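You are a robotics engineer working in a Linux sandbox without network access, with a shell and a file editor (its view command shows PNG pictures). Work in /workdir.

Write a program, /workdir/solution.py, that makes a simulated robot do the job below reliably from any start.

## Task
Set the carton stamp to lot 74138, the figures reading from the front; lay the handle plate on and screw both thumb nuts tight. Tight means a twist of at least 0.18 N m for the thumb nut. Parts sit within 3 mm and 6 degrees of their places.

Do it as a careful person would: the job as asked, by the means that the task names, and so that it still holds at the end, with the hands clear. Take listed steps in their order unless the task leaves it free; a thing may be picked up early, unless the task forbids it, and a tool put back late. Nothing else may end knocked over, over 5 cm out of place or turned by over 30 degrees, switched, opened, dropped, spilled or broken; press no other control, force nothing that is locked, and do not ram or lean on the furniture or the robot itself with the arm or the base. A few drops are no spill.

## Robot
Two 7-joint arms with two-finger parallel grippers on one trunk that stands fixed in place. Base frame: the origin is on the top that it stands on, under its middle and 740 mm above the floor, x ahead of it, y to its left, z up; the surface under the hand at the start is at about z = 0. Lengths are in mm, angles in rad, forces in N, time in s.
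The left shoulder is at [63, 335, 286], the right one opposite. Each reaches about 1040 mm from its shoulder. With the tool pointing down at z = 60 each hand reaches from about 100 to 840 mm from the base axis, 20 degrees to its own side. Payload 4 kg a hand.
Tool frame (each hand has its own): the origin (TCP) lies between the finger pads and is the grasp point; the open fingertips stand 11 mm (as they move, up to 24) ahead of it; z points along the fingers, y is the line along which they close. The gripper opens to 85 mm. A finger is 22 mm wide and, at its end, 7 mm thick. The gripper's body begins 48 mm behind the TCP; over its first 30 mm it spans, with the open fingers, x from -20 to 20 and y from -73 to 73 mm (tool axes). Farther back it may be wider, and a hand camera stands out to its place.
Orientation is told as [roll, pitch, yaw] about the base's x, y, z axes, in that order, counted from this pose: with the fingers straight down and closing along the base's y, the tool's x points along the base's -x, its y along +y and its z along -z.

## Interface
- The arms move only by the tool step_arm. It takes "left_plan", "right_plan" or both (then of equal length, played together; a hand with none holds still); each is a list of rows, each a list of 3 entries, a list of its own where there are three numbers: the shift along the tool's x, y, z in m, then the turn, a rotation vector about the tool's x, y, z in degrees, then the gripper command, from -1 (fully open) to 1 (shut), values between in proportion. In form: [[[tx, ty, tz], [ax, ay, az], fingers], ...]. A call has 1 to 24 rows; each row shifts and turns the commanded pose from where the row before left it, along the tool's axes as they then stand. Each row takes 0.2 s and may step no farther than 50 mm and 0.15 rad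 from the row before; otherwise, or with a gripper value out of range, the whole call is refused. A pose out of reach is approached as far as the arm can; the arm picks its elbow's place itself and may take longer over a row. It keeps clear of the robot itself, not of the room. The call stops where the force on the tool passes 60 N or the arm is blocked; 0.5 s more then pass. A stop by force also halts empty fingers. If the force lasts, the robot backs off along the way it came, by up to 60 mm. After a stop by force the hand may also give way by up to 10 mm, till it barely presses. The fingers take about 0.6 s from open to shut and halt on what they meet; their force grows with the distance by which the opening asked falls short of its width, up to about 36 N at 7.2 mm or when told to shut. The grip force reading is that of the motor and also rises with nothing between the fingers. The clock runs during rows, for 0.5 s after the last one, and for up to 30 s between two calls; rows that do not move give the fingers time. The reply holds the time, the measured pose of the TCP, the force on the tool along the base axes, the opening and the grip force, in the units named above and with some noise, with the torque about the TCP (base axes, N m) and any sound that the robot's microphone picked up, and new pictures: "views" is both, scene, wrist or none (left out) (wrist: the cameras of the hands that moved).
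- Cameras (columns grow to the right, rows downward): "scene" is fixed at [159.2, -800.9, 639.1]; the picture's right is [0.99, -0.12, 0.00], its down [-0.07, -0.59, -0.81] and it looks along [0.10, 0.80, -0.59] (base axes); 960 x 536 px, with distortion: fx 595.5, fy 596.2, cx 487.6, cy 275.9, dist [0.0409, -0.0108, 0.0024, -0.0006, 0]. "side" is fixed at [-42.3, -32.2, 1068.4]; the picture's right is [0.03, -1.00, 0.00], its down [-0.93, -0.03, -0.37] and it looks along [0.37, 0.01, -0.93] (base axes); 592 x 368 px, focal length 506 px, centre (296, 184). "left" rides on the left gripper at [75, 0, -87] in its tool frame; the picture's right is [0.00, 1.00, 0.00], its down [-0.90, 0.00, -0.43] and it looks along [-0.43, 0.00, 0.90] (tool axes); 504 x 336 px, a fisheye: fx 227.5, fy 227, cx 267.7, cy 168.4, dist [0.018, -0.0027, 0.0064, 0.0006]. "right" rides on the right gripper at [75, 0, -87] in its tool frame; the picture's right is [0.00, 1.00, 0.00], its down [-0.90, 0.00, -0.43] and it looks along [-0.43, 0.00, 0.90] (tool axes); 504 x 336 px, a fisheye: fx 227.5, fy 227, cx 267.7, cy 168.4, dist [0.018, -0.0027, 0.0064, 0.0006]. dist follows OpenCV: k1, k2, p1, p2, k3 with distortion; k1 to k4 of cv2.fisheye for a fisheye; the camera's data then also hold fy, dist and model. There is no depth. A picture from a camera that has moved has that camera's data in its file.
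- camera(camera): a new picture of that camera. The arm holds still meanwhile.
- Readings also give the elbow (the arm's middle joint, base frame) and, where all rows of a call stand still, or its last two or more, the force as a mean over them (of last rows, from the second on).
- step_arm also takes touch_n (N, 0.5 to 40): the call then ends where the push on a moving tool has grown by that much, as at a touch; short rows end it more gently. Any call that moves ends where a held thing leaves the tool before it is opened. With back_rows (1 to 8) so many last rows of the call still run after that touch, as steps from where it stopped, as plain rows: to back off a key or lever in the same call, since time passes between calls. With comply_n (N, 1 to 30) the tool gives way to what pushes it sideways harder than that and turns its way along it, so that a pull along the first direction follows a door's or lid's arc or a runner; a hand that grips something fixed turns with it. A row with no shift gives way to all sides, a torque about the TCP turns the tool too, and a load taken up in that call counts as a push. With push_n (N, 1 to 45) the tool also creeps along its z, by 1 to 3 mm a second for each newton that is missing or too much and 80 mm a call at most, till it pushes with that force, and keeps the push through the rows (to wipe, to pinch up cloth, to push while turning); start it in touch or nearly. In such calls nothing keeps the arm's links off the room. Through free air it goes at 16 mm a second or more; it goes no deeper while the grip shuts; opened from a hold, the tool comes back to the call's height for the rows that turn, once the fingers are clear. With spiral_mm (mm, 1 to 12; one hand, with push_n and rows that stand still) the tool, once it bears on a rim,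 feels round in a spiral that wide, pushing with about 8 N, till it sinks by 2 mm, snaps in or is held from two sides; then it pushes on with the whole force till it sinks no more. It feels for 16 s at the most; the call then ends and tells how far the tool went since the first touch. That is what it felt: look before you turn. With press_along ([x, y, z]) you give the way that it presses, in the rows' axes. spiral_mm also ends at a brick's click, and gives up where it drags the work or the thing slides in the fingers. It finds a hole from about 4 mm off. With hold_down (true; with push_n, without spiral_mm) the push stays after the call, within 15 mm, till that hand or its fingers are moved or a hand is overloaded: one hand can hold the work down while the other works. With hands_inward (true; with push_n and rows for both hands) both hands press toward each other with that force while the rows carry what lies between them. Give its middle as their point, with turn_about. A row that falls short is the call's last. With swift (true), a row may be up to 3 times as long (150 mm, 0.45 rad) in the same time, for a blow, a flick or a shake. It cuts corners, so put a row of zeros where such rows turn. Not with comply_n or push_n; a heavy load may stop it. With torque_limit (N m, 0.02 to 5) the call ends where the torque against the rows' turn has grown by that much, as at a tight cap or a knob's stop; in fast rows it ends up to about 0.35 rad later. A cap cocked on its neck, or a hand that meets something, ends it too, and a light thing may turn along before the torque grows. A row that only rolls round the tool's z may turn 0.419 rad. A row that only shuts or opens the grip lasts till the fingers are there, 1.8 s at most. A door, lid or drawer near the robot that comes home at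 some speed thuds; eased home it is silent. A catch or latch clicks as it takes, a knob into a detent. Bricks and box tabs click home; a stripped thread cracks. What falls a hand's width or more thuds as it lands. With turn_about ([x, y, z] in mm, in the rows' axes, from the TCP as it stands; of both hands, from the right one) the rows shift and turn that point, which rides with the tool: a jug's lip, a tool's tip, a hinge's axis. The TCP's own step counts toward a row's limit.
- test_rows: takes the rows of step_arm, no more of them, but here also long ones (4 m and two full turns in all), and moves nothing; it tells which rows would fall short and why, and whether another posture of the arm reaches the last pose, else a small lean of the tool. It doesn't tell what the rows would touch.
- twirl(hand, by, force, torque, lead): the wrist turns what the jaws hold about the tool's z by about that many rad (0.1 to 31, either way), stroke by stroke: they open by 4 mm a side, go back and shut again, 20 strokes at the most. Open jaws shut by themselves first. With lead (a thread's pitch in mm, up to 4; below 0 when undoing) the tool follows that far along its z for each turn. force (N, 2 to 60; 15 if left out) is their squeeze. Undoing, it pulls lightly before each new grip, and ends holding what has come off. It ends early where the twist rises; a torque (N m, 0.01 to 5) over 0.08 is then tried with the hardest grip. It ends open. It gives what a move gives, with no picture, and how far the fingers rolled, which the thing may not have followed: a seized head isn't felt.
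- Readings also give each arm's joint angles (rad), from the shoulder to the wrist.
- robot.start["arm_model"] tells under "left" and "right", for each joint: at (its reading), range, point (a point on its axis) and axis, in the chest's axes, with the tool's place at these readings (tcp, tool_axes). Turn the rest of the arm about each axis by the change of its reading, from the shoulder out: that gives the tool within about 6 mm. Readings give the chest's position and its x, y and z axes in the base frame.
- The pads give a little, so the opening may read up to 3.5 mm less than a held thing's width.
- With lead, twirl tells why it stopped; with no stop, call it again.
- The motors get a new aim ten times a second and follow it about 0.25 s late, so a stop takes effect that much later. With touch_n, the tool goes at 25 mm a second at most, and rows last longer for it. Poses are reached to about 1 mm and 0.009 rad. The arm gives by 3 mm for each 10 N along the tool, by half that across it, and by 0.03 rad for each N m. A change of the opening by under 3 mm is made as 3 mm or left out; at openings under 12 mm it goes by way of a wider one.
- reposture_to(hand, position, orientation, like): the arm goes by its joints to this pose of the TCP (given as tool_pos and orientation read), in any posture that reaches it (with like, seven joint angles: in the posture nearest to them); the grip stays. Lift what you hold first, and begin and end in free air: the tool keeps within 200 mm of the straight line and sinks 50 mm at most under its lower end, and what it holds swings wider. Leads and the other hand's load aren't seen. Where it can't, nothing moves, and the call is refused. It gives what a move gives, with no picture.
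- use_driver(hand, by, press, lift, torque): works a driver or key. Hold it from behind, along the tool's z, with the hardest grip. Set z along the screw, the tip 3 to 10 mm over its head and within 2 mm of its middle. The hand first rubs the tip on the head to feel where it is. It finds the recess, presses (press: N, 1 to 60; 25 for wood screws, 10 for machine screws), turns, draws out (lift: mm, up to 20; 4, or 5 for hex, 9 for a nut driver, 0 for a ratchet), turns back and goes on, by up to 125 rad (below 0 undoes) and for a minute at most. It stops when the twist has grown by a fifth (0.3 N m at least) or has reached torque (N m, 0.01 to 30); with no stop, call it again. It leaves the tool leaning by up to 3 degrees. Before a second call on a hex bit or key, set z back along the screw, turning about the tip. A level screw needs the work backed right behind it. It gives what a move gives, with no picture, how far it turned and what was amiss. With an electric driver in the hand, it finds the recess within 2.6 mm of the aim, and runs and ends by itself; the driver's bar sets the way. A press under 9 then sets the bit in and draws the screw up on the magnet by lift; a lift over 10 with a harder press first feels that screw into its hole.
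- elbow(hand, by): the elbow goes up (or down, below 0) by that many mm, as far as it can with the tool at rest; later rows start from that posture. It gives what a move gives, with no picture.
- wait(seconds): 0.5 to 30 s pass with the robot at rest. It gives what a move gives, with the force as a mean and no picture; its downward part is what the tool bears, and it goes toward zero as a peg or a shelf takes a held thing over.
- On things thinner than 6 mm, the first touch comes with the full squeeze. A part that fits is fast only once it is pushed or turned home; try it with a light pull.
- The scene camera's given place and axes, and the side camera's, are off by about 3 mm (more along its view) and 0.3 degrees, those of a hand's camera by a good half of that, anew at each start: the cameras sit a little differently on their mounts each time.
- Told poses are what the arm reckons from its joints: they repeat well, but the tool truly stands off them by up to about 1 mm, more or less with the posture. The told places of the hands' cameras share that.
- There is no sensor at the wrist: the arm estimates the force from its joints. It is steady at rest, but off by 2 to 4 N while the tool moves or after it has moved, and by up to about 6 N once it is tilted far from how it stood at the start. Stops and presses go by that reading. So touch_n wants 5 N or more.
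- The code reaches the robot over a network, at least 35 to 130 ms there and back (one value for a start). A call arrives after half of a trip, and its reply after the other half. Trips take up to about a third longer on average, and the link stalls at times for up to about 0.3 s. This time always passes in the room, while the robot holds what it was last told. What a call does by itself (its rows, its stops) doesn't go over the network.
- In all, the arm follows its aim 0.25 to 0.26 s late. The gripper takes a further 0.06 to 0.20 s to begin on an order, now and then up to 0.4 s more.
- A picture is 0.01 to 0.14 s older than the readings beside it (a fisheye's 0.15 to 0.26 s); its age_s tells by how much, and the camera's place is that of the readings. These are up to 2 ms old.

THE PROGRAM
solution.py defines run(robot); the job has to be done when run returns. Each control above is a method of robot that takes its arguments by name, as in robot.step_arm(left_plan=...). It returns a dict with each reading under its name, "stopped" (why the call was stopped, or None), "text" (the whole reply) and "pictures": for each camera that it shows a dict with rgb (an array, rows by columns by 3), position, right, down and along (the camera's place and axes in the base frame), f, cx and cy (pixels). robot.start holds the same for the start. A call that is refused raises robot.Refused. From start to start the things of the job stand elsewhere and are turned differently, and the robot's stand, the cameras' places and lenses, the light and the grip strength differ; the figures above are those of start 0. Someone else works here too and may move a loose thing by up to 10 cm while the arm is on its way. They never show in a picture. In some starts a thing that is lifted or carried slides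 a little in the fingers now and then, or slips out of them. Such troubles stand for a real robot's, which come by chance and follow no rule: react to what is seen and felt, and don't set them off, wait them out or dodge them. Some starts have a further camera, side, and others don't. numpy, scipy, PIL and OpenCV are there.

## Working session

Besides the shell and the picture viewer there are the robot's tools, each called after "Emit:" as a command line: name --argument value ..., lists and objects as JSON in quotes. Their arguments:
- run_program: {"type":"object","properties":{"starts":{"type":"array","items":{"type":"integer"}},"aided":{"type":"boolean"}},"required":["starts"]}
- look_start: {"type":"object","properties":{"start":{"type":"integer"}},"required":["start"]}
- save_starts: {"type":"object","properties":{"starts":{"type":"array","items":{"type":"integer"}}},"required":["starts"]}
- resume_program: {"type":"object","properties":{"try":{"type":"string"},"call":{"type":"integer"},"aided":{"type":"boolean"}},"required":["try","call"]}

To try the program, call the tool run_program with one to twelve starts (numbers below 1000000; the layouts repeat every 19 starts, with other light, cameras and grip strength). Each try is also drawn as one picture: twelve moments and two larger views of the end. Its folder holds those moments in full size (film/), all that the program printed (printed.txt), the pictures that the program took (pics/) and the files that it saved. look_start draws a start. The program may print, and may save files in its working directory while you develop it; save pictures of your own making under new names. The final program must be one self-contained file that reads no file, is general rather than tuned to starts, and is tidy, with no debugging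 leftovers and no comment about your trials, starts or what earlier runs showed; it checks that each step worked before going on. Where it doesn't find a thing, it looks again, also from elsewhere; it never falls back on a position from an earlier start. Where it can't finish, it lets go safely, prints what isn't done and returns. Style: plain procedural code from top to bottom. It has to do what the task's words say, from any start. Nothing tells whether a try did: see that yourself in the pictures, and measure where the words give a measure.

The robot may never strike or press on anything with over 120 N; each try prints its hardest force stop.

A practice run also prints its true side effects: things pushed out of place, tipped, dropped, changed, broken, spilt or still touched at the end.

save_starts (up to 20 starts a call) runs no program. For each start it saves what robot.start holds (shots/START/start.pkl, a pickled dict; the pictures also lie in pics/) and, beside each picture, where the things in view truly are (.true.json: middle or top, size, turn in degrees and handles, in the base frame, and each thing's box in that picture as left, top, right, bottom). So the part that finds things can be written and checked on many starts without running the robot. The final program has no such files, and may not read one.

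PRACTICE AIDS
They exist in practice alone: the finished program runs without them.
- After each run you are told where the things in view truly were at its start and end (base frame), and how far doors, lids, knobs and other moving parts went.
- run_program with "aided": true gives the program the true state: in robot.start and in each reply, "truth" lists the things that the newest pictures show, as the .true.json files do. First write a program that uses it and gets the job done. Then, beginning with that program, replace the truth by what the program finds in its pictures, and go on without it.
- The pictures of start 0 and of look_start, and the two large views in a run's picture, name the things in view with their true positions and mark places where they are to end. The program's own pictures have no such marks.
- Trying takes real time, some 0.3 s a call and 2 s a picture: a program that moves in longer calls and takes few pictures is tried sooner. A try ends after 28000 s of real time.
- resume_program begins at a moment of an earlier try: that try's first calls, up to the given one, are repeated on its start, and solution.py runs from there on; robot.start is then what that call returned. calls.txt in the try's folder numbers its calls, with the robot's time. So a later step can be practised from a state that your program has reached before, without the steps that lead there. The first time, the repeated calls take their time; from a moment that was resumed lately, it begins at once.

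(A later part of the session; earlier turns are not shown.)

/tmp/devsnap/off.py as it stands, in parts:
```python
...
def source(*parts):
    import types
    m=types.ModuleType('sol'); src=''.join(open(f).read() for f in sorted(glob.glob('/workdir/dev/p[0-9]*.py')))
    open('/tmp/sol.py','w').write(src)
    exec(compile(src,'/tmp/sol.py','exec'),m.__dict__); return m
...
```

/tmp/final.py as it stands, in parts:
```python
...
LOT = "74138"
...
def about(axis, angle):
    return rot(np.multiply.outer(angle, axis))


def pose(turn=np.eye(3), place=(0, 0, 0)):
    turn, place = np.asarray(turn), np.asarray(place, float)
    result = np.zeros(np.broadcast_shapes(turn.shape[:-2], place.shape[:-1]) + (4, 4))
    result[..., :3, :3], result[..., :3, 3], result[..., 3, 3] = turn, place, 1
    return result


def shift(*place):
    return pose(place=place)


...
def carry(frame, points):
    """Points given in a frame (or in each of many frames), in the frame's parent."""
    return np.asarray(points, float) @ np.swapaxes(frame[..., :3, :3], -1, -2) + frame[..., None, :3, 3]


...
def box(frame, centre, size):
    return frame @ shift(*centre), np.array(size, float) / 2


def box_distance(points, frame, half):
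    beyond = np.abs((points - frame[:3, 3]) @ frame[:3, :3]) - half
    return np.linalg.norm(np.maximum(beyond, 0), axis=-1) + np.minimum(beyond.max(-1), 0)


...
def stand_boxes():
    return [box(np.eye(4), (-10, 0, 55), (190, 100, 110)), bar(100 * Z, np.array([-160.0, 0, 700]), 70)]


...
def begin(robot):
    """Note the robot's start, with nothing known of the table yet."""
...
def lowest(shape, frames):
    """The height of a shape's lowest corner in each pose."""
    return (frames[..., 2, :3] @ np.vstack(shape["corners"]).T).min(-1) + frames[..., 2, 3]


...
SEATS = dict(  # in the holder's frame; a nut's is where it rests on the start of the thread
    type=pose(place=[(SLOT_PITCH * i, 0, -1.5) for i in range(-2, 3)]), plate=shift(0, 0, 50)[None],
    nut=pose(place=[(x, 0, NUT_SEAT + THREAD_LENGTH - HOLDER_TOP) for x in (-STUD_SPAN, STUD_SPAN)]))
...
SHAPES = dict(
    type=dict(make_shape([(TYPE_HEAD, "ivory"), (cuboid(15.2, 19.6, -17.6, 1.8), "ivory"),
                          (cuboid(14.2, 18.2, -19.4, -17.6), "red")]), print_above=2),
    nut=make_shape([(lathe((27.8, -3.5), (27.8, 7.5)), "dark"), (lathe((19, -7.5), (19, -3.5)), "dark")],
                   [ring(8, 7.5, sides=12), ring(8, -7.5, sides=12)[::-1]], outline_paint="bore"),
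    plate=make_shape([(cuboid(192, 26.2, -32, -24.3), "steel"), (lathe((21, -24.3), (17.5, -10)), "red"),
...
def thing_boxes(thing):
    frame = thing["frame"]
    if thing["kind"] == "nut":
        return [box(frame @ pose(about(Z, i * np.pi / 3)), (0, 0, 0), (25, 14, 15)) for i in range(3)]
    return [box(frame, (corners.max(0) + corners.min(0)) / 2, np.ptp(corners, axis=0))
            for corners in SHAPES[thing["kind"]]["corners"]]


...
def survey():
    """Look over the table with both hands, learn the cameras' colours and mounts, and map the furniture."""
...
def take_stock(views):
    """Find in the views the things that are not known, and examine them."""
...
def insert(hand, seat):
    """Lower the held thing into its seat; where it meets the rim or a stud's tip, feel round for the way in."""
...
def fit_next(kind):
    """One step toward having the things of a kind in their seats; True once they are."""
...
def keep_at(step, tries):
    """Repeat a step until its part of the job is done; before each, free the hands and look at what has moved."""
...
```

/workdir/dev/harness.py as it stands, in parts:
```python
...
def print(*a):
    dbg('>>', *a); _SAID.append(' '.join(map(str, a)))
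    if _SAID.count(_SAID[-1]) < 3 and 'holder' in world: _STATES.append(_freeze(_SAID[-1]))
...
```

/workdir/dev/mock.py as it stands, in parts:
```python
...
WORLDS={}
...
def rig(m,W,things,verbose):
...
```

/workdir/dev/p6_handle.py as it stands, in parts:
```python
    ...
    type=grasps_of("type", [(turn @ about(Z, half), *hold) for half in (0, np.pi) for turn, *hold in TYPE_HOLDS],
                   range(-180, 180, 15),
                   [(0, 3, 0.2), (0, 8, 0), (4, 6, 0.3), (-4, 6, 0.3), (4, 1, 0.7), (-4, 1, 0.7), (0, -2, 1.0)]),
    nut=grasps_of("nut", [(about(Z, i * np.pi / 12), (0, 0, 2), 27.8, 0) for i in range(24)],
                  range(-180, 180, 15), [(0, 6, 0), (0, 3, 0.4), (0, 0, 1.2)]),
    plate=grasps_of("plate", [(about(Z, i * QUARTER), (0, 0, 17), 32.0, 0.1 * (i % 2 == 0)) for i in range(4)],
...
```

View /tmp/a.png

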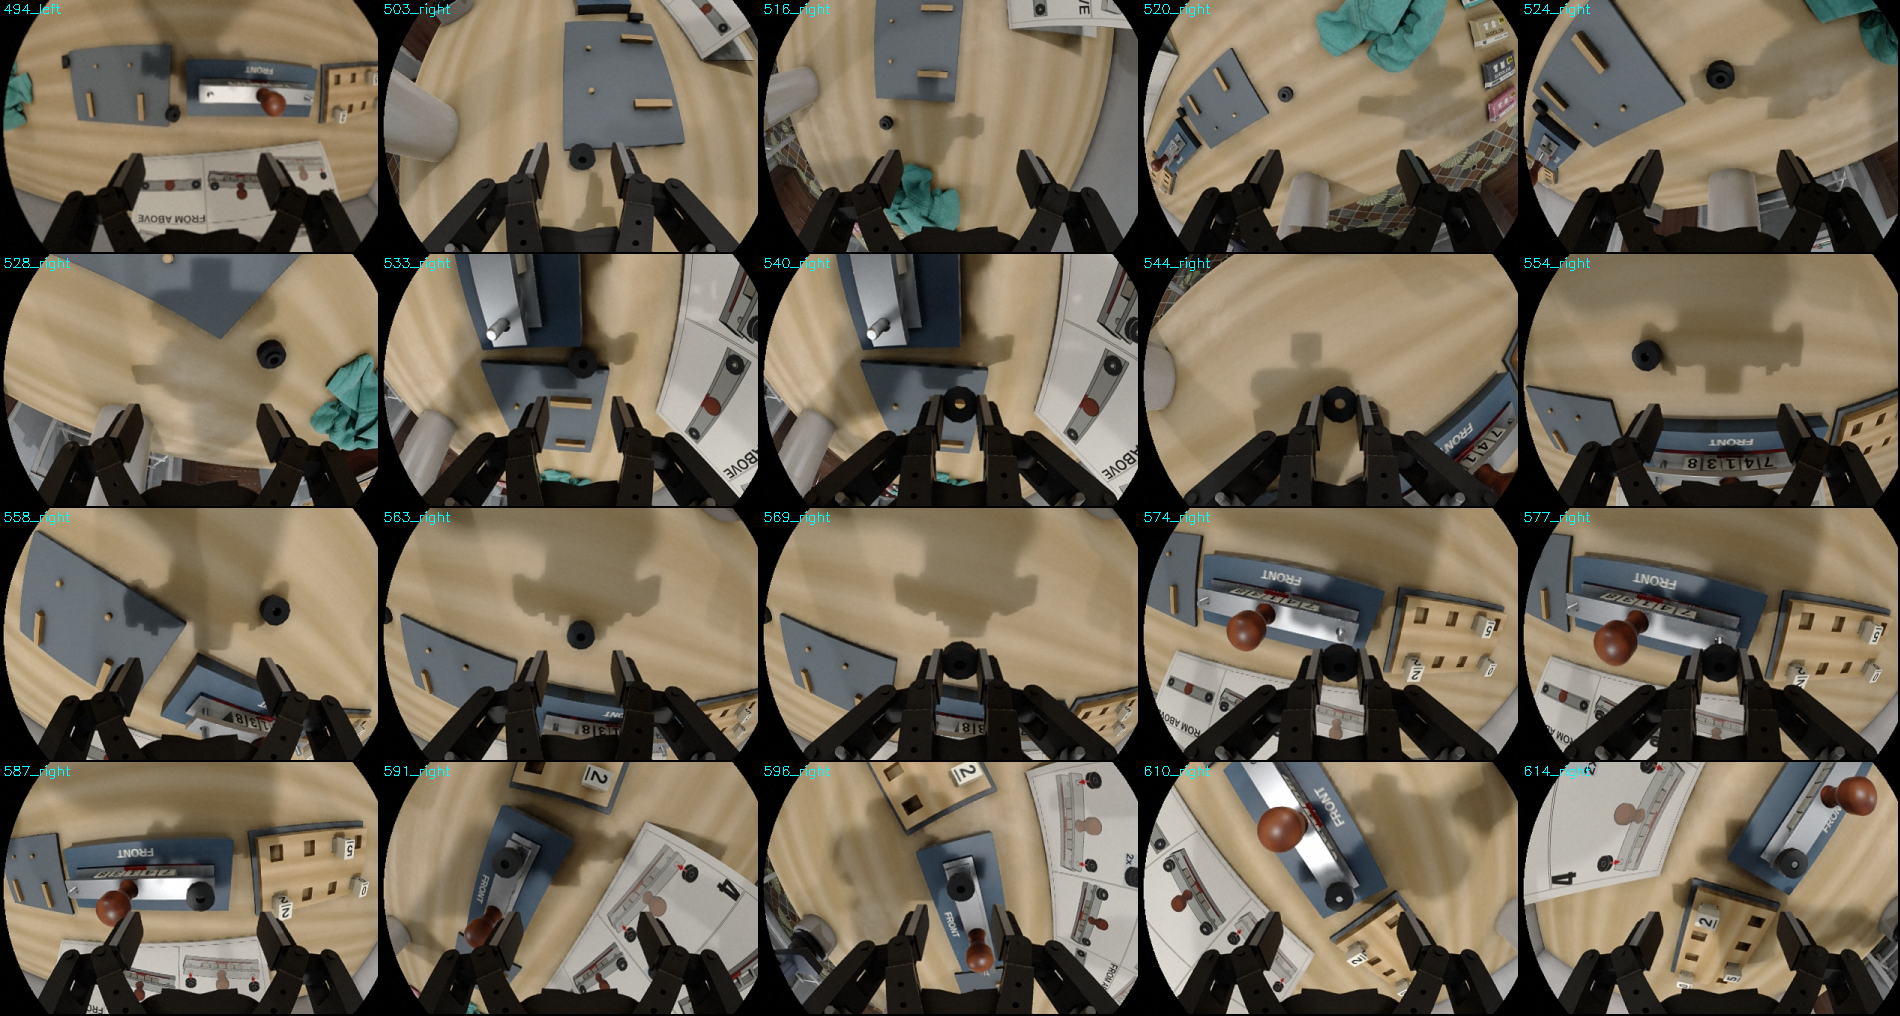

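View /tmp/b.png

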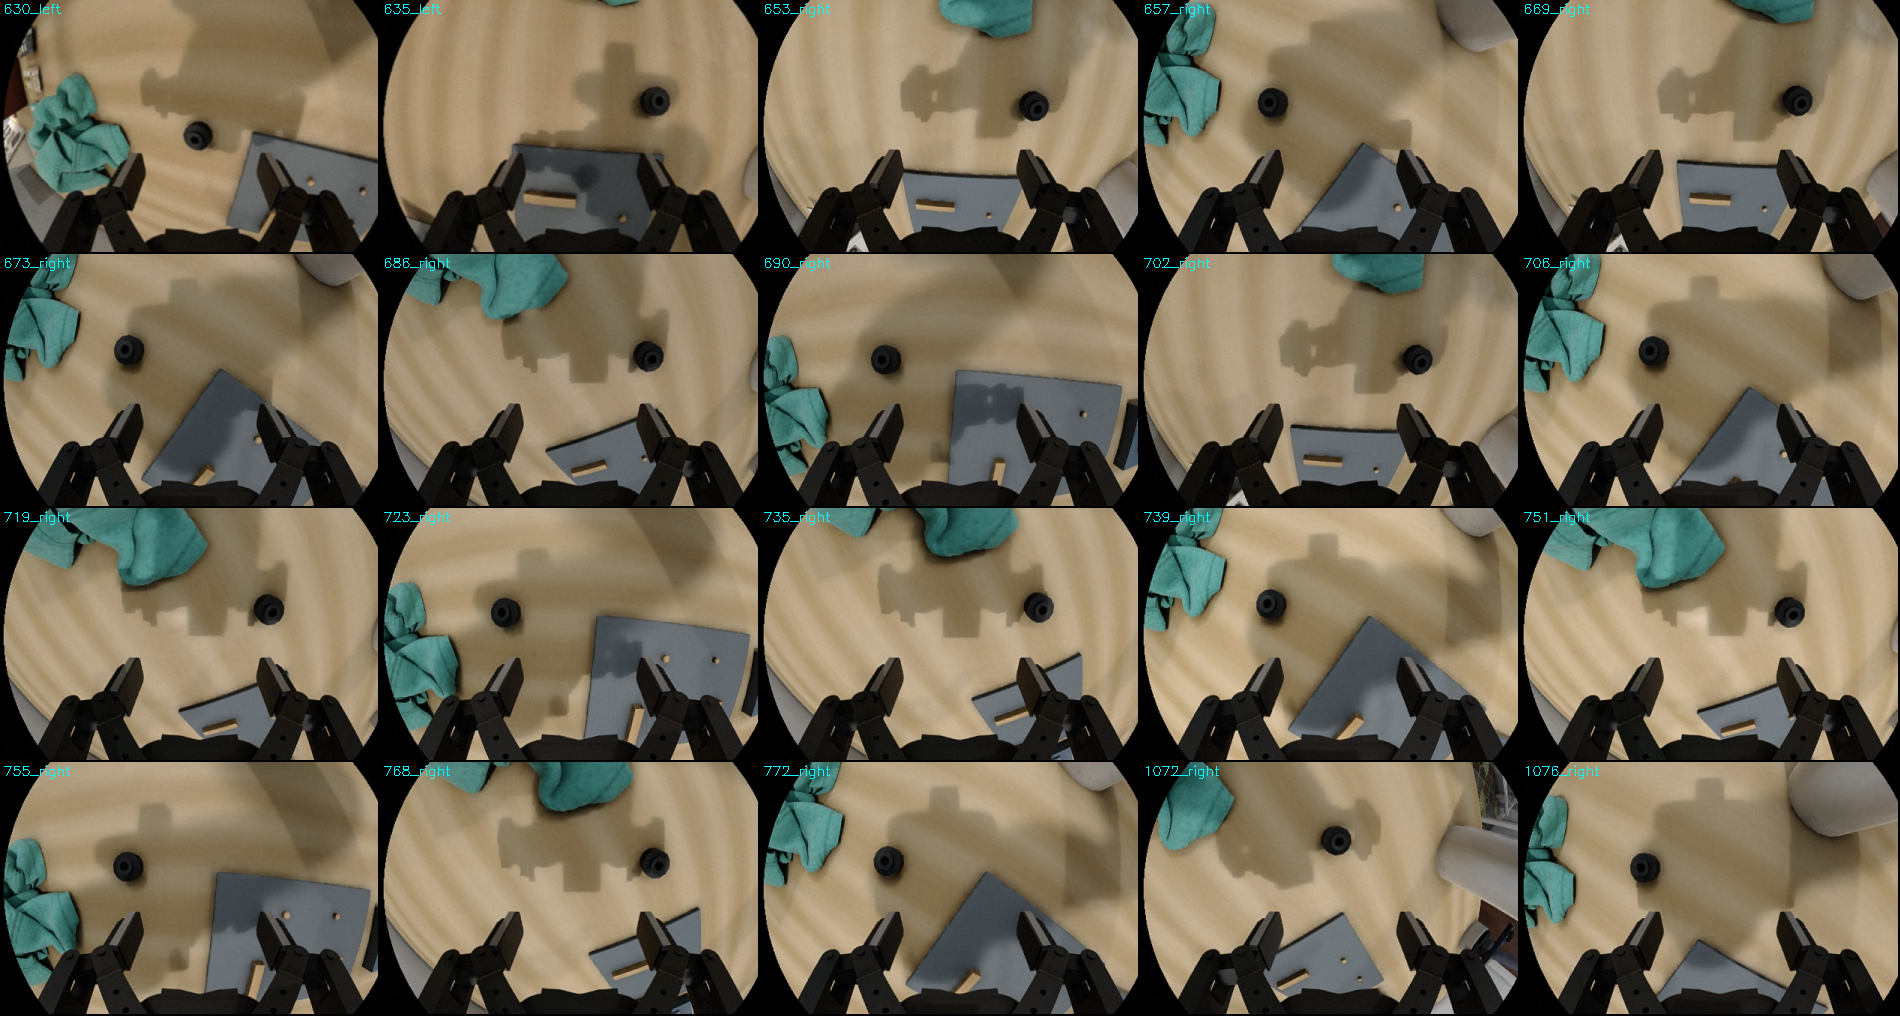

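```bash
cd /workdir && cat dev/p4_things.py | sed -n 1,110p; ls dev; cat mockall.sh
```

```text
# ---------------------------------------------------------------- the things of the job

SLOT_PITCH, STUD_SPAN, HOLDER_TOP = 21.0, 80.0, 28.0
THREAD_PITCH, THREAD_LENGTH, NUT_SEAT = 1.25, 7.5, 61.2
SEATS = dict(  # in the holder's frame; a nut's is where it rests on the start of the thread
    type=pose(place=[(SLOT_PITCH * i, 0, -1.5) for i in range(-2, 3)]), plate=shift(0, 0, 50)[None],
    nut=pose(place=[(x, 0, NUT_SEAT + THREAD_LENGTH - HOLDER_TOP) for x in (-STUD_SPAN, STUD_SPAN)]))
LEAFLET_SLOPE = pose(about(X, np.radians(60.5)))
TYPE_HEAD, HOLDER_BAR = cuboid(19.3, 25.7, 1.8, 19.4), cuboid(192, 36.2, -5, 0)
SLOTS = [oblong(16.5, 20.4, 0, x) for x in SEATS["type"][:, 0, 3]]
SHAPES = dict(
    type=dict(make_shape([(TYPE_HEAD, "ivory"), (cuboid(15.2, 19.6, -17.6, 1.8), "ivory"),
                          (cuboid(14.2, 18.2, -19.4, -17.6), "red")]), print_above=2),
    nut=make_shape([(lathe((27.8, -3.5), (27.8, 7.5)), "dark"), (lathe((19, -7.5), (19, -3.5)), "dark")],
                   [ring(8, 7.5, sides=12), ring(8, -7.5, sides=12)[::-1]], outline_paint="bore"),
    plate=make_shape([(cuboid(192, 26.2, -32, -24.3), "steel"), (lathe((21, -24.3), (17.5, -10)), "red"),
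                      (lathe((17.5, -10), (17.5, -5), (30, 10), (32, 17), (30.4, 24), (22, 30), (10, 32)), "red")],
                     [ring(8.2, z, x, sides=12)[::way]
                      for x in (-STUD_SPAN, STUD_SPAN) for z, way in ((-24.3, 1), (-32, -1))], spacing=4),
    holder=make_shape([(HOLDER_BAR, "steel")], SLOTS),
    cradle=make_shape([(cuboid(236, 96, 0, 23), "blue")], spacing=6),
    board=make_shape([(cuboid(210, 150, 0, 8), "slate")], spacing=6),
    rack=make_shape([(cuboid(210, 130, 0, 8), "slate"), (cuboid(192, 112, 8, 22), "wood")], spacing=6),
    leaflet=make_shape([(carry(LEAFLET_SLOPE, cuboid(420, 305, -1, 0, y=152.5)), "paper")], spacing=12))
FIGURES = {  # the middle lines of the printed strokes
    "0": [[(0, 7.6), (-2.6, 6.5), (-3.6, 3), (-3.6, -0.5), (-2.6, -4), (0, -5),
           (2.6, -4), (3.6, -0.5), (3.6, 3), (2.6, 6.5), (0, 7.6)]],
    "1": [[(-3.3, 5), (0.5, 7.6), (0.5, -4.7)], [(-3.8, -4.7), (4.2, -4.7)]],
    "2": [[(-3.6, 5), (-2.3, 7), (0, 7.6), (2.6, 6.8), (3.5, 4.5), (2, 2), (-2, -1.5), (-3.7, -4.7), (4, -4.7)]],
    "3": [[(-3.5, 5.2), (-2, 7.2), (0, 7.6), (2.6, 7), (3.5, 4.7), (2.3, 2.3), (-0.5, 1.5)],
          [(-0.5, 1.5), (2.7, 0.6), (3.9, -2), (2.7, -4.4), (0, -5), (-2.4, -4.4), (-3.7, -2.5)]],
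    "4": [[(2.4, -5.2), (2.4, 7.8), (-4.3, -1.9), (4.6, -1.9)]],
    "5": [[(3.5, 7.5), (-2.9, 7.5), (-3.3, 1.6), (0.5, 3.2), (3, 2), (3.9, -1),
           (2.8, -4.2), (0, -5), (-2.3, -4.4), (-3.6, -2.6)]],
    "7": [[(-4, 7.5), (4, 7.5), (0.5, 1.5), (-1, -5.2)]],
    "8": [[(0, 1.6), (-2.7, 2.6), (-3.5, 5), (-2.4, 7.1), (0, 7.7), (2.4, 7.1), (3.5, 5), (2.7, 2.6), (0, 1.6)],
          [(0, 1.6), (-3, 0.5), (-3.9, -2), (-2.7, -4.4), (0, -5.1), (2.7, -4.4), (3.9, -2), (3, 0.5), (0, 1.6)]]}
LEVEL, RESTING = (20, 20, 1, 1e-3, 1e-3, 0.3), (20, 20, 0.15, 1e-3, 1e-3, 0.5)  # slacks for fitting
BERTHED = dict(type=(3, 3, 0.15, 1e-3, 1e-3, 0.03), nut=(3, 3, 3, 1e-3, 1e-3, 1e-3), plate=(3, 3, 1, 0.01, 0.02, 0.02))
POCKETS = pose(place=list(itertools.product((-75, -25, 25, 75), (-35, 35), [30.6])))  # in the rack's frame
MIDDLE = dict(plate=14, nut=0, type=0)
LOOK_DISTANCE = dict(plate=230, nut=170, type=170)
CELL = 3.0
FLOOR = np.dstack(np.meshgrid(np.arange(0, 850, CELL), np.arange(-800, 800, CELL), indexing="ij"))


def floor_map(views, z):
    """The paints on a level plane and where they are known; the nearer views count more."""
    points, total, weight = np.dstack([FLOOR, np.full(FLOOR.shape[:2], z)]), 0, 0
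    for view in views:
        pixels = project(view, points)
        nearness = (400 / np.linalg.norm(points - view["camera"][:3, 3], axis=2))[..., None] ** 4
        total = total + nearness * sample(view["paints"], pixels)
        weight = weight + nearness * sample(view["known"], pixels)[..., None]
    return dict(zip(PAINTS, np.moveaxis(total / (weight + 0.03), 2, 0).astype(np.float32)), known=weight[..., 0] > 0.02)


def matches(paint, size, band, count, hollow=False):
    """The places and turns at which a map best shows an oblong (or its rim alone) against its surroundings."""
    reach = int((np.hypot(*size) / 2 + band) / CELL) + 1
    offsets = np.dstack(np.meshgrid(*[np.arange(-reach, reach + 1) * CELL] * 2, [0], indexing="ij"))
    yaws, responses = np.linspace(-np.pi, 0, 48 if size[0] > 60 else 4, endpoint=False), []
    for yaw in yaws:
        beyond = (np.abs(offsets @ about(Z, yaw))[..., :2] - np.array(size) / 2).max(2)
        inner, outer = (beyond <= 0) & (beyond > -band), (beyond > 0) & (beyond < band)
        outer |= hollow & (beyond <= -band) & (beyond > -2 * band)
        responses.append(cv2.filter2D(paint, -1, inner / inner.sum() - outer / outer.sum()) / 2)
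    return peaks_of(np.max(responses, 0), yaws[np.argmax(responses, 0)], count)


def dark_discs(shade, count):
    """The places at which a map shows a disc of a nut's size that is darker than what lies on every side of it."""
    offsets = np.dstack(np.meshgrid(*[np.arange(-8, 9) * CELL] * 2))
    radius, steps = np.linalg.norm(offsets, axis=2), []
    for angle in np.arange(8) * np.pi / 4:
        sector = np.cos(heading(offsets) - angle) > 0.9
        inner, outer = sector & (np.abs(radius - 9) < 3.5), sector & (np.abs(radius - 20) < 3.5)
        steps.append(cv2.filter2D(shade, -1, inner / inner.sum() - outer / outer.sum()))
    return peaks_of(np.tanh(4 * np.sort(steps, 0)[:4].mean(0)), np.zeros(shade.shape), count)


def peaks_of(match, yaw, count):
    """So many of the best local peaks of a map, each with its pose."""
    peaks = np.argwhere(match == ndimage.maximum_filter(match, 7))
    peaks = peaks[np.argsort(-match[tuple(peaks.T)])[:count]]
    return [(match[i, j], pose(about(Z, yaw[i, j]), (*FLOOR[i, j], 0))) for i, j in peaks]


def find_furniture(kind, views, guesses):
    """The best of several guesses at a big thing on the table, fitted to the views."""
    fits = [(*align(SHAPES[kind], frame, views, (6, 5, 4, 3, 2, 2, 1.5), LEVEL), match) for match, frame in guesses]
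    frame, quality, match = max(fits, key=lambda fit: fit[1] + fit[2])
    dbg(kind, frame[:3, 3], np.degrees(heading(frame[:3, 0])).round(1), np.array([quality, match]), np.array([f[1] + f[2] for f in fits]))
    if quality < 0.25 or match < 0.2:
        raise Trouble(f"the {kind} is not found")
    return frame


def walls(floor):
    """Walls are taken to stand where the table ends, ahead and to the left."""
    wood, boxes = ndimage.binary_opening(floor["wood"] > 0.2, np.ones((5, 5))), []
    for axis in (0, 1):
        end = FLOOR[..., axis].mean(1 - axis)[np.flatnonzero(wood.sum(1 - axis) * CELL > 90)].max()
        boxes.append(box(np.eye(4), np.eye(3)[axis] * (end + 40) + 500 * Z, 3000 - 2900 * np.eye(3)[axis]))
    return boxes


def footprint(boxes, margin):
    """The cells of the floor map that lie under or near the boxes."""
    points = np.dstack([FLOOR, np.zeros(FLOOR.shape[:2])])
base.py
bench.py
benchshow.py
cam.py
collect.py
e1.py
e2.py
e3.py
harness.py
mkworlds.py
mkworlds2.py
mock.py
mont.py
off.py
p1_motion.py
p2_camera.py
p3_shapes.py
p4_things.py
p5_seek.py
p6_handle.py
p7_job.py
resume.py
thaw.py
worlds0.pkl
worlds1.pkl
worlds2.pkl
#!/bin/bash
# usage: mockall.sh list...
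cd /workdir; export OMP_NUM_THREADS=1
printf '%s\n' "$@" | xargs -P2 -n1 python dev/mock.py 2>&1 | cut -c1-330
```

```bash
cd /workdir && cat dev/mock.py | cut -c1-220
```

```text
"""kinematic mock of the robot with true perception: tests planning and job logic only"""
import sys,time,copy,traceback; sys.path.insert(0,'/workdir/dev')
from off import *
from scipy.spatial.transform import Rotation
WORLDS={}
for i in (0,1,2): WORLDS.update(pickle.load(open(f'/workdir/dev/worlds{i}.pkl','rb')))
class Refused(Exception): pass
class Mock:
    Refused=Refused
    def __init__(s,m,W,things):
        s.m=m; s.W=W; s.start=dict(W['start']); s.start['pictures']={h:None for h in m.HANDS}
        s.q={h:np.array(s.start[h+'_joint angles']) for h in m.HANDS}; s.gap={h:85.3 for h in m.HANDS}; s.t=0; s.things=things; s.held={}; s.n=dict(swing=0,snap=0,step=0); s.min=99; s.notes=[]
    def tool(s,h): return s.m.forward(h,s.q[h])[0][0]
    def reply(s,stopped=None,text=''):
        r=dict(stopped=stopped,text=text,time=s.t,pictures={h:None for h in s.m.HANDS})
        for h in s.m.HANDS:
            T=s.tool(h); r[h+'_tool_pos']=T[:3,3].tolist(); r[h+'_orientation']=Rotation.from_matrix(T[:3,:3]@s.m.DOWN).as_euler('xyz').tolist()
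            r[h+'_joint angles']=s.q[h].tolist(); r[h+'_finger_gap']=s.gap[h]; r[h+'_contact_force']=[0,0,0]
        return r
    def walk(s,h,rows,do):
        m=s.m; q=s.q[h].copy(); T=s.tool(h); lo,hi=m.state[h]['arm']['range'].T
        for sh,tu,g in rows:
            if do and (np.linalg.norm(sh)>0.0501 or np.linalg.norm(tu)>np.degrees(0.15)): raise Refused('row')
            G=T@m.pose(m.rot(np.radians(tu)),np.array(sh)*1000)
            for P in m.glide(T,G,1+int(np.linalg.norm(sh)/0.05+np.linalg.norm(tu)/8)): q=np.clip(m.converge(h,q[None],P[None],4)[0],lo,hi)
            T=G; d,a=m.apart(m.forward(h,q)[0][0],T)
            if d>2 or a>0.02:
                if do: s.q[h]=q; s.notes.append('SHORT')
                return False
            if do:
                was=s.tool(h); s.q[h]=q; s.t+=0.2; s.grip(h,g)
                if s.gap[h]<2:
                    tip=m.spot(s.tool(h),(0,0,24.7)); old=m.spot(was,(0,0,24.7))
                    near=[t for t in s.things if min(m.box_distance(tip,*b) for b in m.thing_boxes(t))<0.7]
                    if near and min(m.box_distance(old,*b) for b in m.thing_boxes(near[0]))>=0.7: s.touched=True; return False
                    if near: near[0]['frame'][:2,3]+=(tip-old)[:2]; s.notes.append('slid'); continue
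                s.check(h)
        return True
    def check(s,h):
        m=s.m; T=s.tool(h)
        if h in s.held: s.held[h][0]['frame']=T@s.held[h][1]
        B=s.W['world']['tall']+s.W['world']['low']+m.stand_boxes()+m.arm_boxes(m.OTHER[h],s.q[m.OTHER[h]])+[b for t in s.things if not(h in s.held and t is s.held[h][0]) and not t.get('done') for b in m.thing_boxes(t)]
        c=m.hand_clearance(T[None],s.gap[h],B)[0]
        if c<-0.5: s.notes.append(f'HIT{c:.1f}@{T[:3,3].round()}')
    def grip(s,h,g):
        m=s.m; want=42.5*(1-g); T=s.tool(h)
        if h in s.held:
            if want>s.gap[h]+1:
                t=s.held.pop(h)[0]; s.gap[h]=want; p=m.carry(m.inverse(s.W['world']['holder']),t['frame'][None,:3,3])[0]
                if abs(p[0])<85 and abs(p[1])<3:
                    t['frame'][2,3]=dict(type=26.5,plate=78,nut=68.7)[t['kind']]; t['done']=True
            return
        if want<s.gap[h]:
            for t in s.things:
                if np.linalg.norm(t['frame'][:3,3]-T[:3,3])>70: continue
                P=m.carry(m.inverse(T)@t['frame'],np.vstack([m.SHAPES[t['kind']]['edges'][:,:3],m.SHAPES[t['kind']]['patches'][:,:3]]))
                P=P[(np.abs(P[:,0])<11)&(P[:,2]<m.fingertip(25))&(P[:,2]>-15)&(np.abs(P[:,1])<s.gap[h]/2+1)]
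                if len(P)>3:
                    w=np.ptp(P[:,1])
                    if want<w: s.gap[h]=w; s.held[h]=(t,m.inverse(T)@t['frame']); return
        s.gap[h]=want
    def step_arm(s,left_plan=None,right_plan=None,**o):
        h='left' if left_plan else 'right'; s.n['step']+=1; s.t+=0.6
        assert len(left_plan or right_plan)<=24
        return s.reply(None if s.walk(h,left_plan or right_plan,True) else 'short')
    def test_rows(s,left_plan=None,right_plan=None):
        h='left' if left_plan else 'right'
        return s.reply(text='ok' if s.walk(h,left_plan or right_plan,False) else 'fall short')
    def reposture_to(s,hand,position,orientation,like):
        s.t+=1+np.abs(s.q[hand]-like).max()/0.4; s.n['swing']+=1
        for q in np.linspace(s.q[hand],like,20): s.q[hand]=q; s.check(hand)
        return s.reply()
    def wait(s,seconds): s.t+=seconds; return s.reply()
    def camera(s,camera): s.n['snap']+=1; return s.reply()
    def twirl(s,hand,by,**k):
        t=min([t for t in s.things if t['kind']=='nut'],key=lambda t:np.linalg.norm(t['frame'][:3,3]-s.tool(hand)[:3,3]))
        a=min(by,(t['frame'][2,3]-61.2)/1.25*2*np.pi); t['frame'][2,3]-=a*1.25/2/np.pi; s.t+=10+4*abs(a); s.gap[hand]=39
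        return dict(s.reply(stopped='the twist at the wrist rose to the torque asked for' if a<by else None),**{'fingers rolled':a})
def rig(m,W,things,verbose):
    R=Mock(m,W,things); m.dbg=(lambda *a:print('  ',*a)) if verbose else (lambda *a:None); m.print=lambda *a:(R.notes.append(' '.join(map(str,a))),m.dbg('>>',*a))
    m.view_of=lambda hand,p,tool,gap:dict(hand=hand,tool=tool,gap=gap,camera=tool@m.NOMINAL_MOUNT)
    m.painted=lambda v:v; m.table_colour=lambda p:0; m.calibrate=lambda *a:None
    m.map_furniture=lambda v:m.world.update(copy.deepcopy(W['world']))
    def near(kind,p): return min([t for t in things if t['kind']==kind],key=lambda t:np.linalg.norm(m.middle(t)-p))
    m.sightings=lambda kind,views,count,near=None:[dict(kind=kind,frame=t['frame'].copy(),score=1,views=[],figure=None,tries=0) for t in things if t['kind']==kind and not m.is_taken(m.middle(t))][:count]
    m.locate=lambda kind,p,views,but=(),g=():(near(kind,p)['frame'].copy(),.6)
    m.refit=lambda kind,g,views,but=():(near(kind,m.middle(dict(kind=kind,frame=g[0])))['frame'].copy() if kind!='nut' else m.pose(g[0][:3,:3],near(kind,g[0][:3,3])['frame'][:3,3]),.6)
    m.bears_out=lambda v,t,F,least:np.linalg.norm(m.middle(near(t['kind'],m.middle(t)))-m.middle(t))<9
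    def showing(views,p,but=()):
        o=[]
        for v in views:
            l=m.spot(m.inverse(v['camera']),p)
            if abs(l[0])<1.2*l[2] and -.75*l[2]<l[1]<.35*l[2]: o.append(v)
        return o
    m.showing=showing; m.shows_well=lambda v,p,kind,but=():np.linalg.norm(v['camera'][:3,3]-p)<m.LOOK_DISTANCE[kind]+65 and bool(showing([v],p))
    m.read_figure=lambda F,v:(near('type',F[:3,3])['figure'] if m.lean(F)<.9 else None,F)
    def align(shape,F,views,*a,**k):
        h=views[0]['hand']
        return (R.held[h][0]['frame'].copy() if h in R.held and shape is m.SHAPES[R.held[h][0]['kind']] else F.copy()),.6
    m.align=align
    return R
def shuffle(m,W,things,rng):
    """move some things to random free places"""
    for t in things:
        if rng.random()<0.75 and (t['kind']!='type' or t['figure'] in m.LOT):
            for _ in range(60):
                F=t['frame'].copy(); F[:2,3]+=rng.uniform(-75,75,2)
                turn=m.levelled(F)[:3,:3] if t['kind']!='type' else m.about([m.X,m.Y][rng.integers(2)],rng.choice([0,1,1,2,3])*np.pi/2)
                if t['kind']=='nut': turn=np.eye(3)
                F[:3,:3]=m.about(m.Z,rng.uniform(0,7))@turn; F[2,3]-=m.lowest(m.SHAPES[t['kind']],F)
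                B=W['world']['tall']+W['world']['low']+m.stand_boxes()+[m.box(np.eye(4),(60,y,50),(110,110,100)) for y in(330,-330)]+[b for u in things if u is not t for b in m.thing_boxes(u)]
                P=m.carry(F,m.SHAPES[t['kind']]['edges'][:,:3])
                if min(m.box_distance(P,*b).min() for b in B)>2 and F[0,3]>120 and min(np.hypot(F[0,3]-60,abs(F[1,3])-330),999)>105: t['frame']=F; break
if __name__=='__main__':
    verbose='-v' in sys.argv
    for a in [a for a in sys.argv[1:] if a[0]!='-']:
        s,seed=(list(map(int,a.split(':')))+[0])[:2]
        m=source(); W=WORLDS[s]; things=copy.deepcopy(W['things'])
        if seed: shuffle(m,W,things,np.random.default_rng(seed*100+s))
        R=rig(m,W,things,verbose); t0=time.time()
        try: m.run(R); res='ran'
        except m.Trouble as e: res='TROUBLE '+str(e)
        except Exception: res=traceback.format_exc()
        import collections
        print(a,res,'done',sum(bool(t.get('done')) for t in things),f'sim{R.t:.0f} cpu{time.time()-t0:.0f} sw{R.n["swing"]}',' | '.join(f'{k[:46]}'+f' x{n}'*(n>1) for k,n in list(collections.Counter(R.notes).items())[-6:
```

```bash
cd /workdir && cat dev/resume.py; cat build.sh; sed -n 110,330p dev/p4_things.py
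```

```text
def _resume(robot, folder, call):
    D = _pk.load(open(f'/workdir/runs/{folder}/log.pkl', 'rb'))
    S = [s for s in D['states'] if s['call'] == call][0]
    state.update(robot=robot, readings=robot.start, random=np.random.default_rng(0), surveys=0)
    world.update(S['world']); state.update(S['hands']); world.setdefault('moved', False)
    for t in world['things']:
        t['views'] = [None] * len(t['views'])
    dbg('time', robot.start['time'], S['readings']['time'], joints_of('left') - S['readings']['left_joint angles'], joints_of('right') - S['readings']['right_joint angles'])
def _near(kind, *p):
    return min(things_of(kind), key=lambda t: np.linalg.norm(t['frame'][:2, 3] - p))
#!/bin/sh
cd /workdir && cat dev/p[0-9]*.py dev/harness.py > solution.py && python3 -m pyflakes solution.py 2>/dev/null | head; python3 -c "import ast;ast.parse(open('/workdir/solution.py').read())"
    points = np.dstack([FLOOR, np.zeros(FLOOR.shape[:2])])
    return np.any([box_distance(points + frame[2, 3] * Z, frame, half) < margin for frame, half in boxes], 0)


def clutter(views):
    """Boxes round whatever else lies on the table."""
    floor = floor_map(views, 30)
    unmapped = ~footprint(world["low"] + world["tall"], 35) & (FLOOR[..., 0] > 60)
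    other = floor["known"] & (floor["wood"] < -0.5) & unmapped
    labels, count = ndimage.label(ndimage.binary_opening(other, np.ones((15, 15))))
    cells = [FLOOR[labels == i + 1] for i in range(count)]
    oblongs = [cv2.minAreaRect(part.astype(np.float32)) for part in cells]
    return [box(pose(about(Z, np.radians(angle)), (*centre, 40)), (0, 0, 0), (*size, 80))
            for centre, size, angle in oblongs]


def facing_paint(frame, points, paint, views):
    """Of a pose and its half turn, the one that has the points on that paint."""
    frames = np.array([frame, frame @ pose(about(Z, np.pi))])
    seen = sum(sample(view["paints"], project(view, carry(frames, points))) for view in views)
    return frames[seen[..., PAINTS.index(paint)].sum(1).argmax()]


def map_furniture(views):
    """Find the cradle with the holder, the rack, the parts board and the leaflet, and note them as obstacles."""
    floor = floor_map(views, 8)
    cradle = find_furniture("cradle", views, matches(floor_map(views, 23)["blue"], (236, 96), 20, 2))
    board = find_furniture("board", views, matches(floor["slate"] * (floor["blue"] < 0.8), (210, 150), 20, 4))
    rack = find_furniture("rack", views, matches(-floor["wood"], (210, 130), 9, 4, hollow=True))
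    sheets = [(match, frame @ pose(about(Z, np.pi * (frame[0, 1] < 0))) @ shift(0, -50, 0))
              for match, frame in matches(floor["paper"], (420, 100), 20, 6)]
    leaflet = find_furniture("leaflet", views, sheets)
    holder = max((align(SHAPES["holder"], cradle @ shift(x, y, HOLDER_TOP), views, (3, 2, 2, 1.5), LEVEL)
                  for x, y in itertools.product((-4, 0, 4), repeat=2)), key=lambda fit: fit[1])[0]
    holder[2, 3] = HOLDER_TOP
    holder = facing_paint(holder, oblong(12, 1, 0, y=-15), "red", views)
    board = facing_paint(board, oblong(110, 36, 18, y=35), "wood", views)
    board[2, 3] = rack[2, 3] = 0
    world.update(holder=holder, rack=rack)
    world["tall"] = [box(leaflet @ LEAFLET_SLOPE, (0, 153, -10), (426, 312, 26)),
                     box(leaflet, (0, 140, 60), (426, 120, 120)), *walls(floor_map(views, 0))]
    world["low"] = [box(holder, (0, 0, -16.5), (236, 96, 23)), box(holder, (0, 0, -8), (192, 36, 16)),
                    box(rack, (0, 0, 4), (210, 130, 8)), box(rack, (0, 0, 11), (192, 112, 22)),
                    box(board, (0, 0, 4), (210, 150, 8))]
    for side in (1, -1):
        world["low"] += [box(holder, (side * STUD_SPAN, 0, 20.5), (7, 7, 41)),
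                         box(board, (side * 55, 35, 9), (10, 50, 18)), box(board, (side * 35, -40, 9), (6, 6, 18))]
    for view in views:
        painted(view)
    world["clutter"] = clutter(views)
    world["low"] += world["clutter"]


def thing_boxes(thing):
    frame = thing["frame"]
    if thing["kind"] == "nut":
        return [box(frame @ pose(about(Z, i * np.pi / 3)), (0, 0, 0), (25, 14, 15)) for i in range(3)]
    return [box(frame, (corners.max(0) + corners.min(0)) / 2, np.ptp(corners, axis=0))
            for corners in SHAPES[thing["kind"]]["corners"]]


def outline_spheres(kind):
    """Points on a thing's edges, as spheres without size."""
    points = SHAPES[kind]["edges"][:, :3]
    return np.pad(points[::len(points) // 70 + 1], ((0, 0), (0, 1)))


def guessed_turns(kind):
    """Ways in which a loose thing may stand, lie or lean."""
    tilts, yaws = dict(type=((0, 40, 90, 135, 180), 18), nut=((0, 20, 45, 90, 180), 8), plate=((0, 90), 24))[kind]
    turns = [about(Z, 2 * np.pi * i / yaws) @ about(axis, np.radians(tilt)) for tilt in tilts for i in range(yaws)
             for axis in ((X, Y) if kind == "type" and tilt % 180 else (X,))
             if tilt % 180 or (i < yaws / 2 and kind != "nut") or i == 0]
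    return np.array(turns)


def levelled(frame):
    """The pose with its most nearly upright axis set upright."""
    upright = np.arange(3) == np.abs(frame[2, :3]).argmax()
    up = frame[:3, :3] @ upright * np.sign(frame[2, :3] @ upright)
    turn = rot(unit(np.cross(up, Z)) * np.arccos(min(up[2], 1)))
    return pose(turn @ frame[:3, :3], frame[:3, 3])


def supports(place, radius):
    """The heights at which a thing could rest at that place."""
    found = [(box_distance(np.r_[place[:2], frame[2, 3]], frame, half * [1, 1, 100]), frame[2, 3] + half[2])
             for frame, half in world["low"]]
    ground = max([0] + [top for distance, top in found if distance < -radius])
    return {ground} | {top for distance, top in found if distance < radius and top > ground}


def among(thing, things):
    return any(thing is other for other in things)


def boxes_of(but=()):
    """The low furniture and the loose things as boxes."""
    return world["low"] + [part for thing in world["things"] if not among(thing, but) for part in thing_boxes(thing)]


def berths(kind, but):
    """The poses in which the rack or the holder would keep a thing of a kind, but for those that are taken."""
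    seats = world["holder"] @ SEATS[kind]
    further = dict(type=world["rack"] @ POCKETS, nut=shift(0, 0, -THREAD_LENGTH) @ seats, plate=[])[kind]
    others = [other["frame"] for other in things_of(kind) if other["views"] and not among(other, but)]
    return [berth for berth in [*seats, *further] if all(apart(berth, other)[0] > 11 for other in others)]


def clashes(kind, frames, but):
    """Whether, in each pose, the middle of one of a thing's parts would lie inside a thing that is pinned down."""
    cores = np.array([[*corners.mean(0), 0] for corners in SHAPES[kind]["corners"]])
    pinned = [thing for thing in world["things"] if thing["views"] and not among(thing, but)]
    return clearance(moved_spheres(frames, cores), [part for thing in pinned for part in thing_boxes(thing)]) < -2


def refit(kind, guesses, views, but=()):
    """Fit a loose thing's edges from each guess, both freely and resting level: the best pose and its quality."""
    shape, place, fits = SHAPES[kind], guesses[0][:3, 3], []
    screens = [(frame, half) for frame, half in boxes_of(but) if box_distance(place, frame, half) < 150]
    for guess in guesses:
        fits.append((*align(shape, guess, views, (5, 4, 3, 2, 2, 1.5), screens=screens), 0.0))
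        for level in (levelled(guess), levelled(fits[-1][0])):
            for height in supports(level[:3, 3], 60 if kind == "plate" else 8):
                rise = height - lowest(shape, level)
                if abs(rise) < 8:
                    fit = align(shape, shift(0, 0, rise) @ level, views, (4, 3, 2, 2, 1.5), RESTING, screens)
                    fits.append((*fit, 0.1 if kind == "type" and level[2, 2] > 0.9 else 0.05))
    for berth in berths(kind, but):
        if apart(np.array(guesses), berth)[0].min() < 15:
            fit = align(shape, berth, views, (5, 4, 3, 2, 1.5), BERTHED[kind], screens, berth[:3, :3])
            fits.append((*fit, dict(type=0.2, nut=0.3, plate=0.1)[kind]))
    frames, quality, bonus = (np.array(column) for column in zip(*fits))
    room = clearance(moved_spheres(frames, outline_spheres(kind)), screens)
    unlikely = 0.04 * np.maximum(np.abs(room) - 1.5, 0) * (bonus == 0) + clashes(kind, frames, but)
    best = np.argmax(quality + bonus + 0.3 * paint_score(shape, frames, views) - unlikely)
    return frames[best], quality[best]


def poses_near(kind, place):
    """Guesses at the pose of a loose thing near a place."""
    offsets = np.array(list(itertools.product((-7, 0, 7), repeat=3)))[::1 if kind == "nut" else 2]
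    frames = pose(guessed_turns(kind)[:, None], place + offsets).reshape(-1, 4, 4) @ shift(0, 0, -MIDDLE[kind])
    frames[:, 2, 3] -= np.minimum(lowest(SHAPES[kind], frames), 0)
    return frames


def locate(kind, place, views, but=(), guesses=()):
    """The pose of a loose thing near a place, and how well the views agree with it."""
    frames, guesses = poses_near(kind, place), list(guesses)
    stances = np.round(lean(frames) / 0.8)
    for stance in np.unique(stances):
        guesses += search(SHAPES[kind], frames[stances == stance], views, 3, 0.07 if kind == "plate" else 0.15)
    return refit(kind, guesses, views, but)


def middle(thing):
    """The point by which a thing is sought and looked at: the plate's knob, or else its centre."""
    return spot(thing["frame"], (0, 0, MIDDLE[thing["kind"]]))


def showing(views, place, but=()):
    """The views in which a place can be seen, the nearest first."""
    boxes = [part for part in boxes_of(but) if box_distance(place, *part) > 12]
    views = [view for view in views if sample(view["known"], project(view, place + cuboid(16, 16, 0, 0))).mean() > 0.45
             and not blocked(view["camera"][:3, 3], place, boxes)]
    return sorted(views, key=lambda view: np.linalg.norm(view["camera"][:3, 3] - place))


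def shows_well(view, place, kind, but=()):
    """Whether a view is from near by and has all of a thing at that place in sight, away from the picture's rim."""
    sight = place - view["camera"][:3, 3]
    return (np.linalg.norm(sight) < LOOK_DISTANCE[kind] + 65 and unit(sight) @ view["camera"][:3, 2] > 0.65
            and sample(view["open"], project(view, place + cuboid(26, 26, -12, 20))).min() > 0.5
            and bool(showing([view], place, but)))


def blobs(kind, views, near):
    """Places where the views show a patch of a kind's paint and size, with how clearly they do."""
    heights, sunk = dict(type=((20, 39, 50), 15), nut=((13, 21, 36, 70), 5), plate=((22, 45, 66, 98), 10))[kind]
    spots, found = [], []
    for z in heights:
        floor = floor_map(views, z)
        if kind == "nut":
            peaks = dark_discs(floor["shade"], 30)
        elif kind == "plate":
            peaks = matches(floor["red"], (28, 28), 10, 30)
        else:
            peaks = matches(floor["red"], (15, 15), 10, 30) + matches(floor["ivory"], (20, 20), 10, 30)
        spots += [(match, frame[:3, 3] + (z - sunk) * Z) for match, frame in peaks]
    if kind == "type":  # in a row with others, a type makes no patch of its own
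        for seat in world["holder"] @ SEATS[kind]:
            head = spot(seat, 8 * Z)
            spots.append((paint_score(SHAPES[kind], seat[None], showing(views, head)[:3] or views)[0], head))
    for match, place in sorted(spots, key=lambda entry: -entry[0]):
        wanted = place[1] > -700 if near is None else np.linalg.norm((place - near)[:2]) < 150
        if match > 0.3 and wanted and all(np.linalg.norm(place - other) > 14 for _, other in found):
            found.append((match, place))
    return found[:40]


def is_taken(place):
    """Whether something that is already known stands at a place."""
    boxes = [part for thing in world["things"] for part in thing_boxes(thing)] + world["tall"] + world["clutter"]
    return min(box_distance(place, *part) for part in boxes) < 4


def sightings(kind, views, count, near=None):
    """So many of the likeliest places of things of a kind that are not yet known, as rough records."""
    shape, rough, found = SHAPES[kind], [], []
    for match, place in blobs(kind, views, near):
        seeing = [] if is_taken(place) else showing(views, place)[:3]
        if seeing:
            paint = paint_score(shape, poses_near(kind, place)[::2], seeing).max()
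            rough.append((match + 0.5 * paint, match, place, seeing))
    for _, match, place, seeing in sorted(rough, key=lambda entry: -entry[0]):
        if len(found) < count + 3 and all(np.linalg.norm(place - middle(thing)) > 20 for thing in found):
            frame, quality = locate(kind, place, seeing)
            paint = paint_score(shape, frame[None], seeing)[0]
            score = match + max(paint, 0.1) * min(quality, 0.55) * 2
            thing = dict(kind=kind, frame=frame, score=score, views=[], figure=None, tries=0)
```

```bash
cd /workdir && python - <<'E'
import re
p='dev/p6_handle.py'; s=open(p).read()
s=s.replace('''                  range(-180, 180, 15), [(0, 6, 0), (0, 3, 0.4), (0, 0, 1.2)]),''','''                  range(-180, 180, 15),
                  [(0, 6, 0), (0, 3, 0.4), (8, 2.5, 1.0), (-8, 2.5, 1.0), (0, 0, 1.2)]),''')
open(p,'w').write(s)
p='dev/mock.py'; s=open(p).read()
s=s.replace("if t['kind']=='nut': turn=np.eye(3)","if t['kind']=='nut': turn=m.about(m.X,rng.choice([0,1,2,2])*np.pi/2)")
open(p,'w').write(s)
E
cat > dev/drop.py <<'E'
"""mock: only one thing is left to do, dropped in a given stance at a random place"""
import sys; sys.path.insert(0,'/workdir/dev')
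from mock import *
import collections
def dropped(m,W,things,t,turn,rng):
    H=W['world']['holder'][:3,3]
    for _ in range(500):
        a=rng.random(); F=m.pose(m.about(m.Z,rng.uniform(0,7))@turn,(a*t['frame'][:3,3]+(1-a)*H+rng.uniform(-90,90,3))*[1,1,0]); F[2,3]-=m.lowest(m.SHAPES[t['kind']],F)
        B=W['world']['tall']+W['world']['low']+m.stand_boxes()+[m.box(np.eye(4),(60,y,50),(110,110,100)) for y in(330,-330)]+[b for u in things if u is not t for b in m.thing_boxes(u)]
        for h in (0,8):
            G=m.shift(0,0,h+.01)@F; P=m.carry(G,m.SHAPES[t['kind']]['edges'][:,:3])
            on=h==0 or m.box_distance(P*[1,1,0]+[0,0,4],*W['world']['low'][4]).max()<0
            if on and min(m.box_distance(P,*b).min() for b in B)>0 and F[0,3]>120 and np.hypot(F[0,3]-60,abs(F[1,3])-330)>105: return G
if __name__=='__main__':
  for a in [a for a in sys.argv[1:] if a[0]!='-']:
    s,kind,axis,tilt,seed=a.split(':'); s=int(s)
    m=source(); W=WORLDS[s]; things=copy.deepcopy(W['things']); rng=np.random.default_rng(int(seed)*100+s); H=W['world']['holder']
    mine=[t for t in things if t['kind']==kind and (kind!='type' or t['figure'] in m.LOT)]; t=mine[rng.integers(len(mine))]
    for u in things:
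        if u is t: continue
        if u['kind']=='type' and u['figure'] in m.LOT: u['frame']=H@m.SEATS['type'][m.LOT.index(u['figure'])]; u['done']=True
        if u['kind']=='plate' and kind=='nut': u['frame']=H@m.SEATS['plate'][0]; u['done']=True
        if u['kind']=='nut' and kind=='nut': u['frame']=m.shift(0,0,-6.5)@H@m.SEATS['nut'][rng.integers(2)]; u['done']=True
    t['frame']=dropped(m,W,things,t,m.about(dict(x=m.X,y=m.Y)[axis],np.radians(float(tilt))),rng); p0=t['frame'][:3,3].round()
    R=rig(m,W,things,'-v' in sys.argv); t0=time.time(); moves=[]
    d=m.dbg; m.dbg=lambda *a:(moves.append(a[0][:3]) if a[0] in('staging','direct','slide') else 0,d(*a))
    m.begin(R); m.take_stock(m.survey())
    ok=m.keep_at(lambda:m.fit_next(kind),14)
    print(a,'OK ' if ok else 'FAIL',p0,' '.join(moves),f'cpu{time.time()-t0:.0f}',' | '.join(f'{k[:40]}'+f' x{n}'*(n>1) for k,n in list(collections.Counter(R.notes).items())[-4:]),flush=True)
E
export OMP_NUM_THREADS=1; nproc; python dev/drop.py -v 0:nut:x:180:1 2>&1 | grep -v "^   stock\|DEPTH\|holder\|in hand" | cut -c1-200
```

```text
1
   >> no hand can take the nut where it lies
   slide left [ 445.9  -166.27    7.51] [-41.57  17.22   0.  ] [[   0.87   -0.5     0.    445.88]
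 [  -0.5    -0.87    0.   -165.41]
 [   0.      0.     -1.     39.6 ]
 [   0.      0.      0.      1.  ]]
   staging nut right 13.2 4.1 1 41.8 27.8 [ 220.  -100.    13.9] 90.0 [60. 30.]
   staging nut right 4.5 0.9 1 47.8 27.8 [220.  -80.    7.5] 0.0 [30. 60.]
   direct nut None right 0.9 47.8
0:nut:x:180:1 OK  [ 446. -166.    8.] sli sta sta dir cpu26 no hand can take the nut where it lies | slid x14
```

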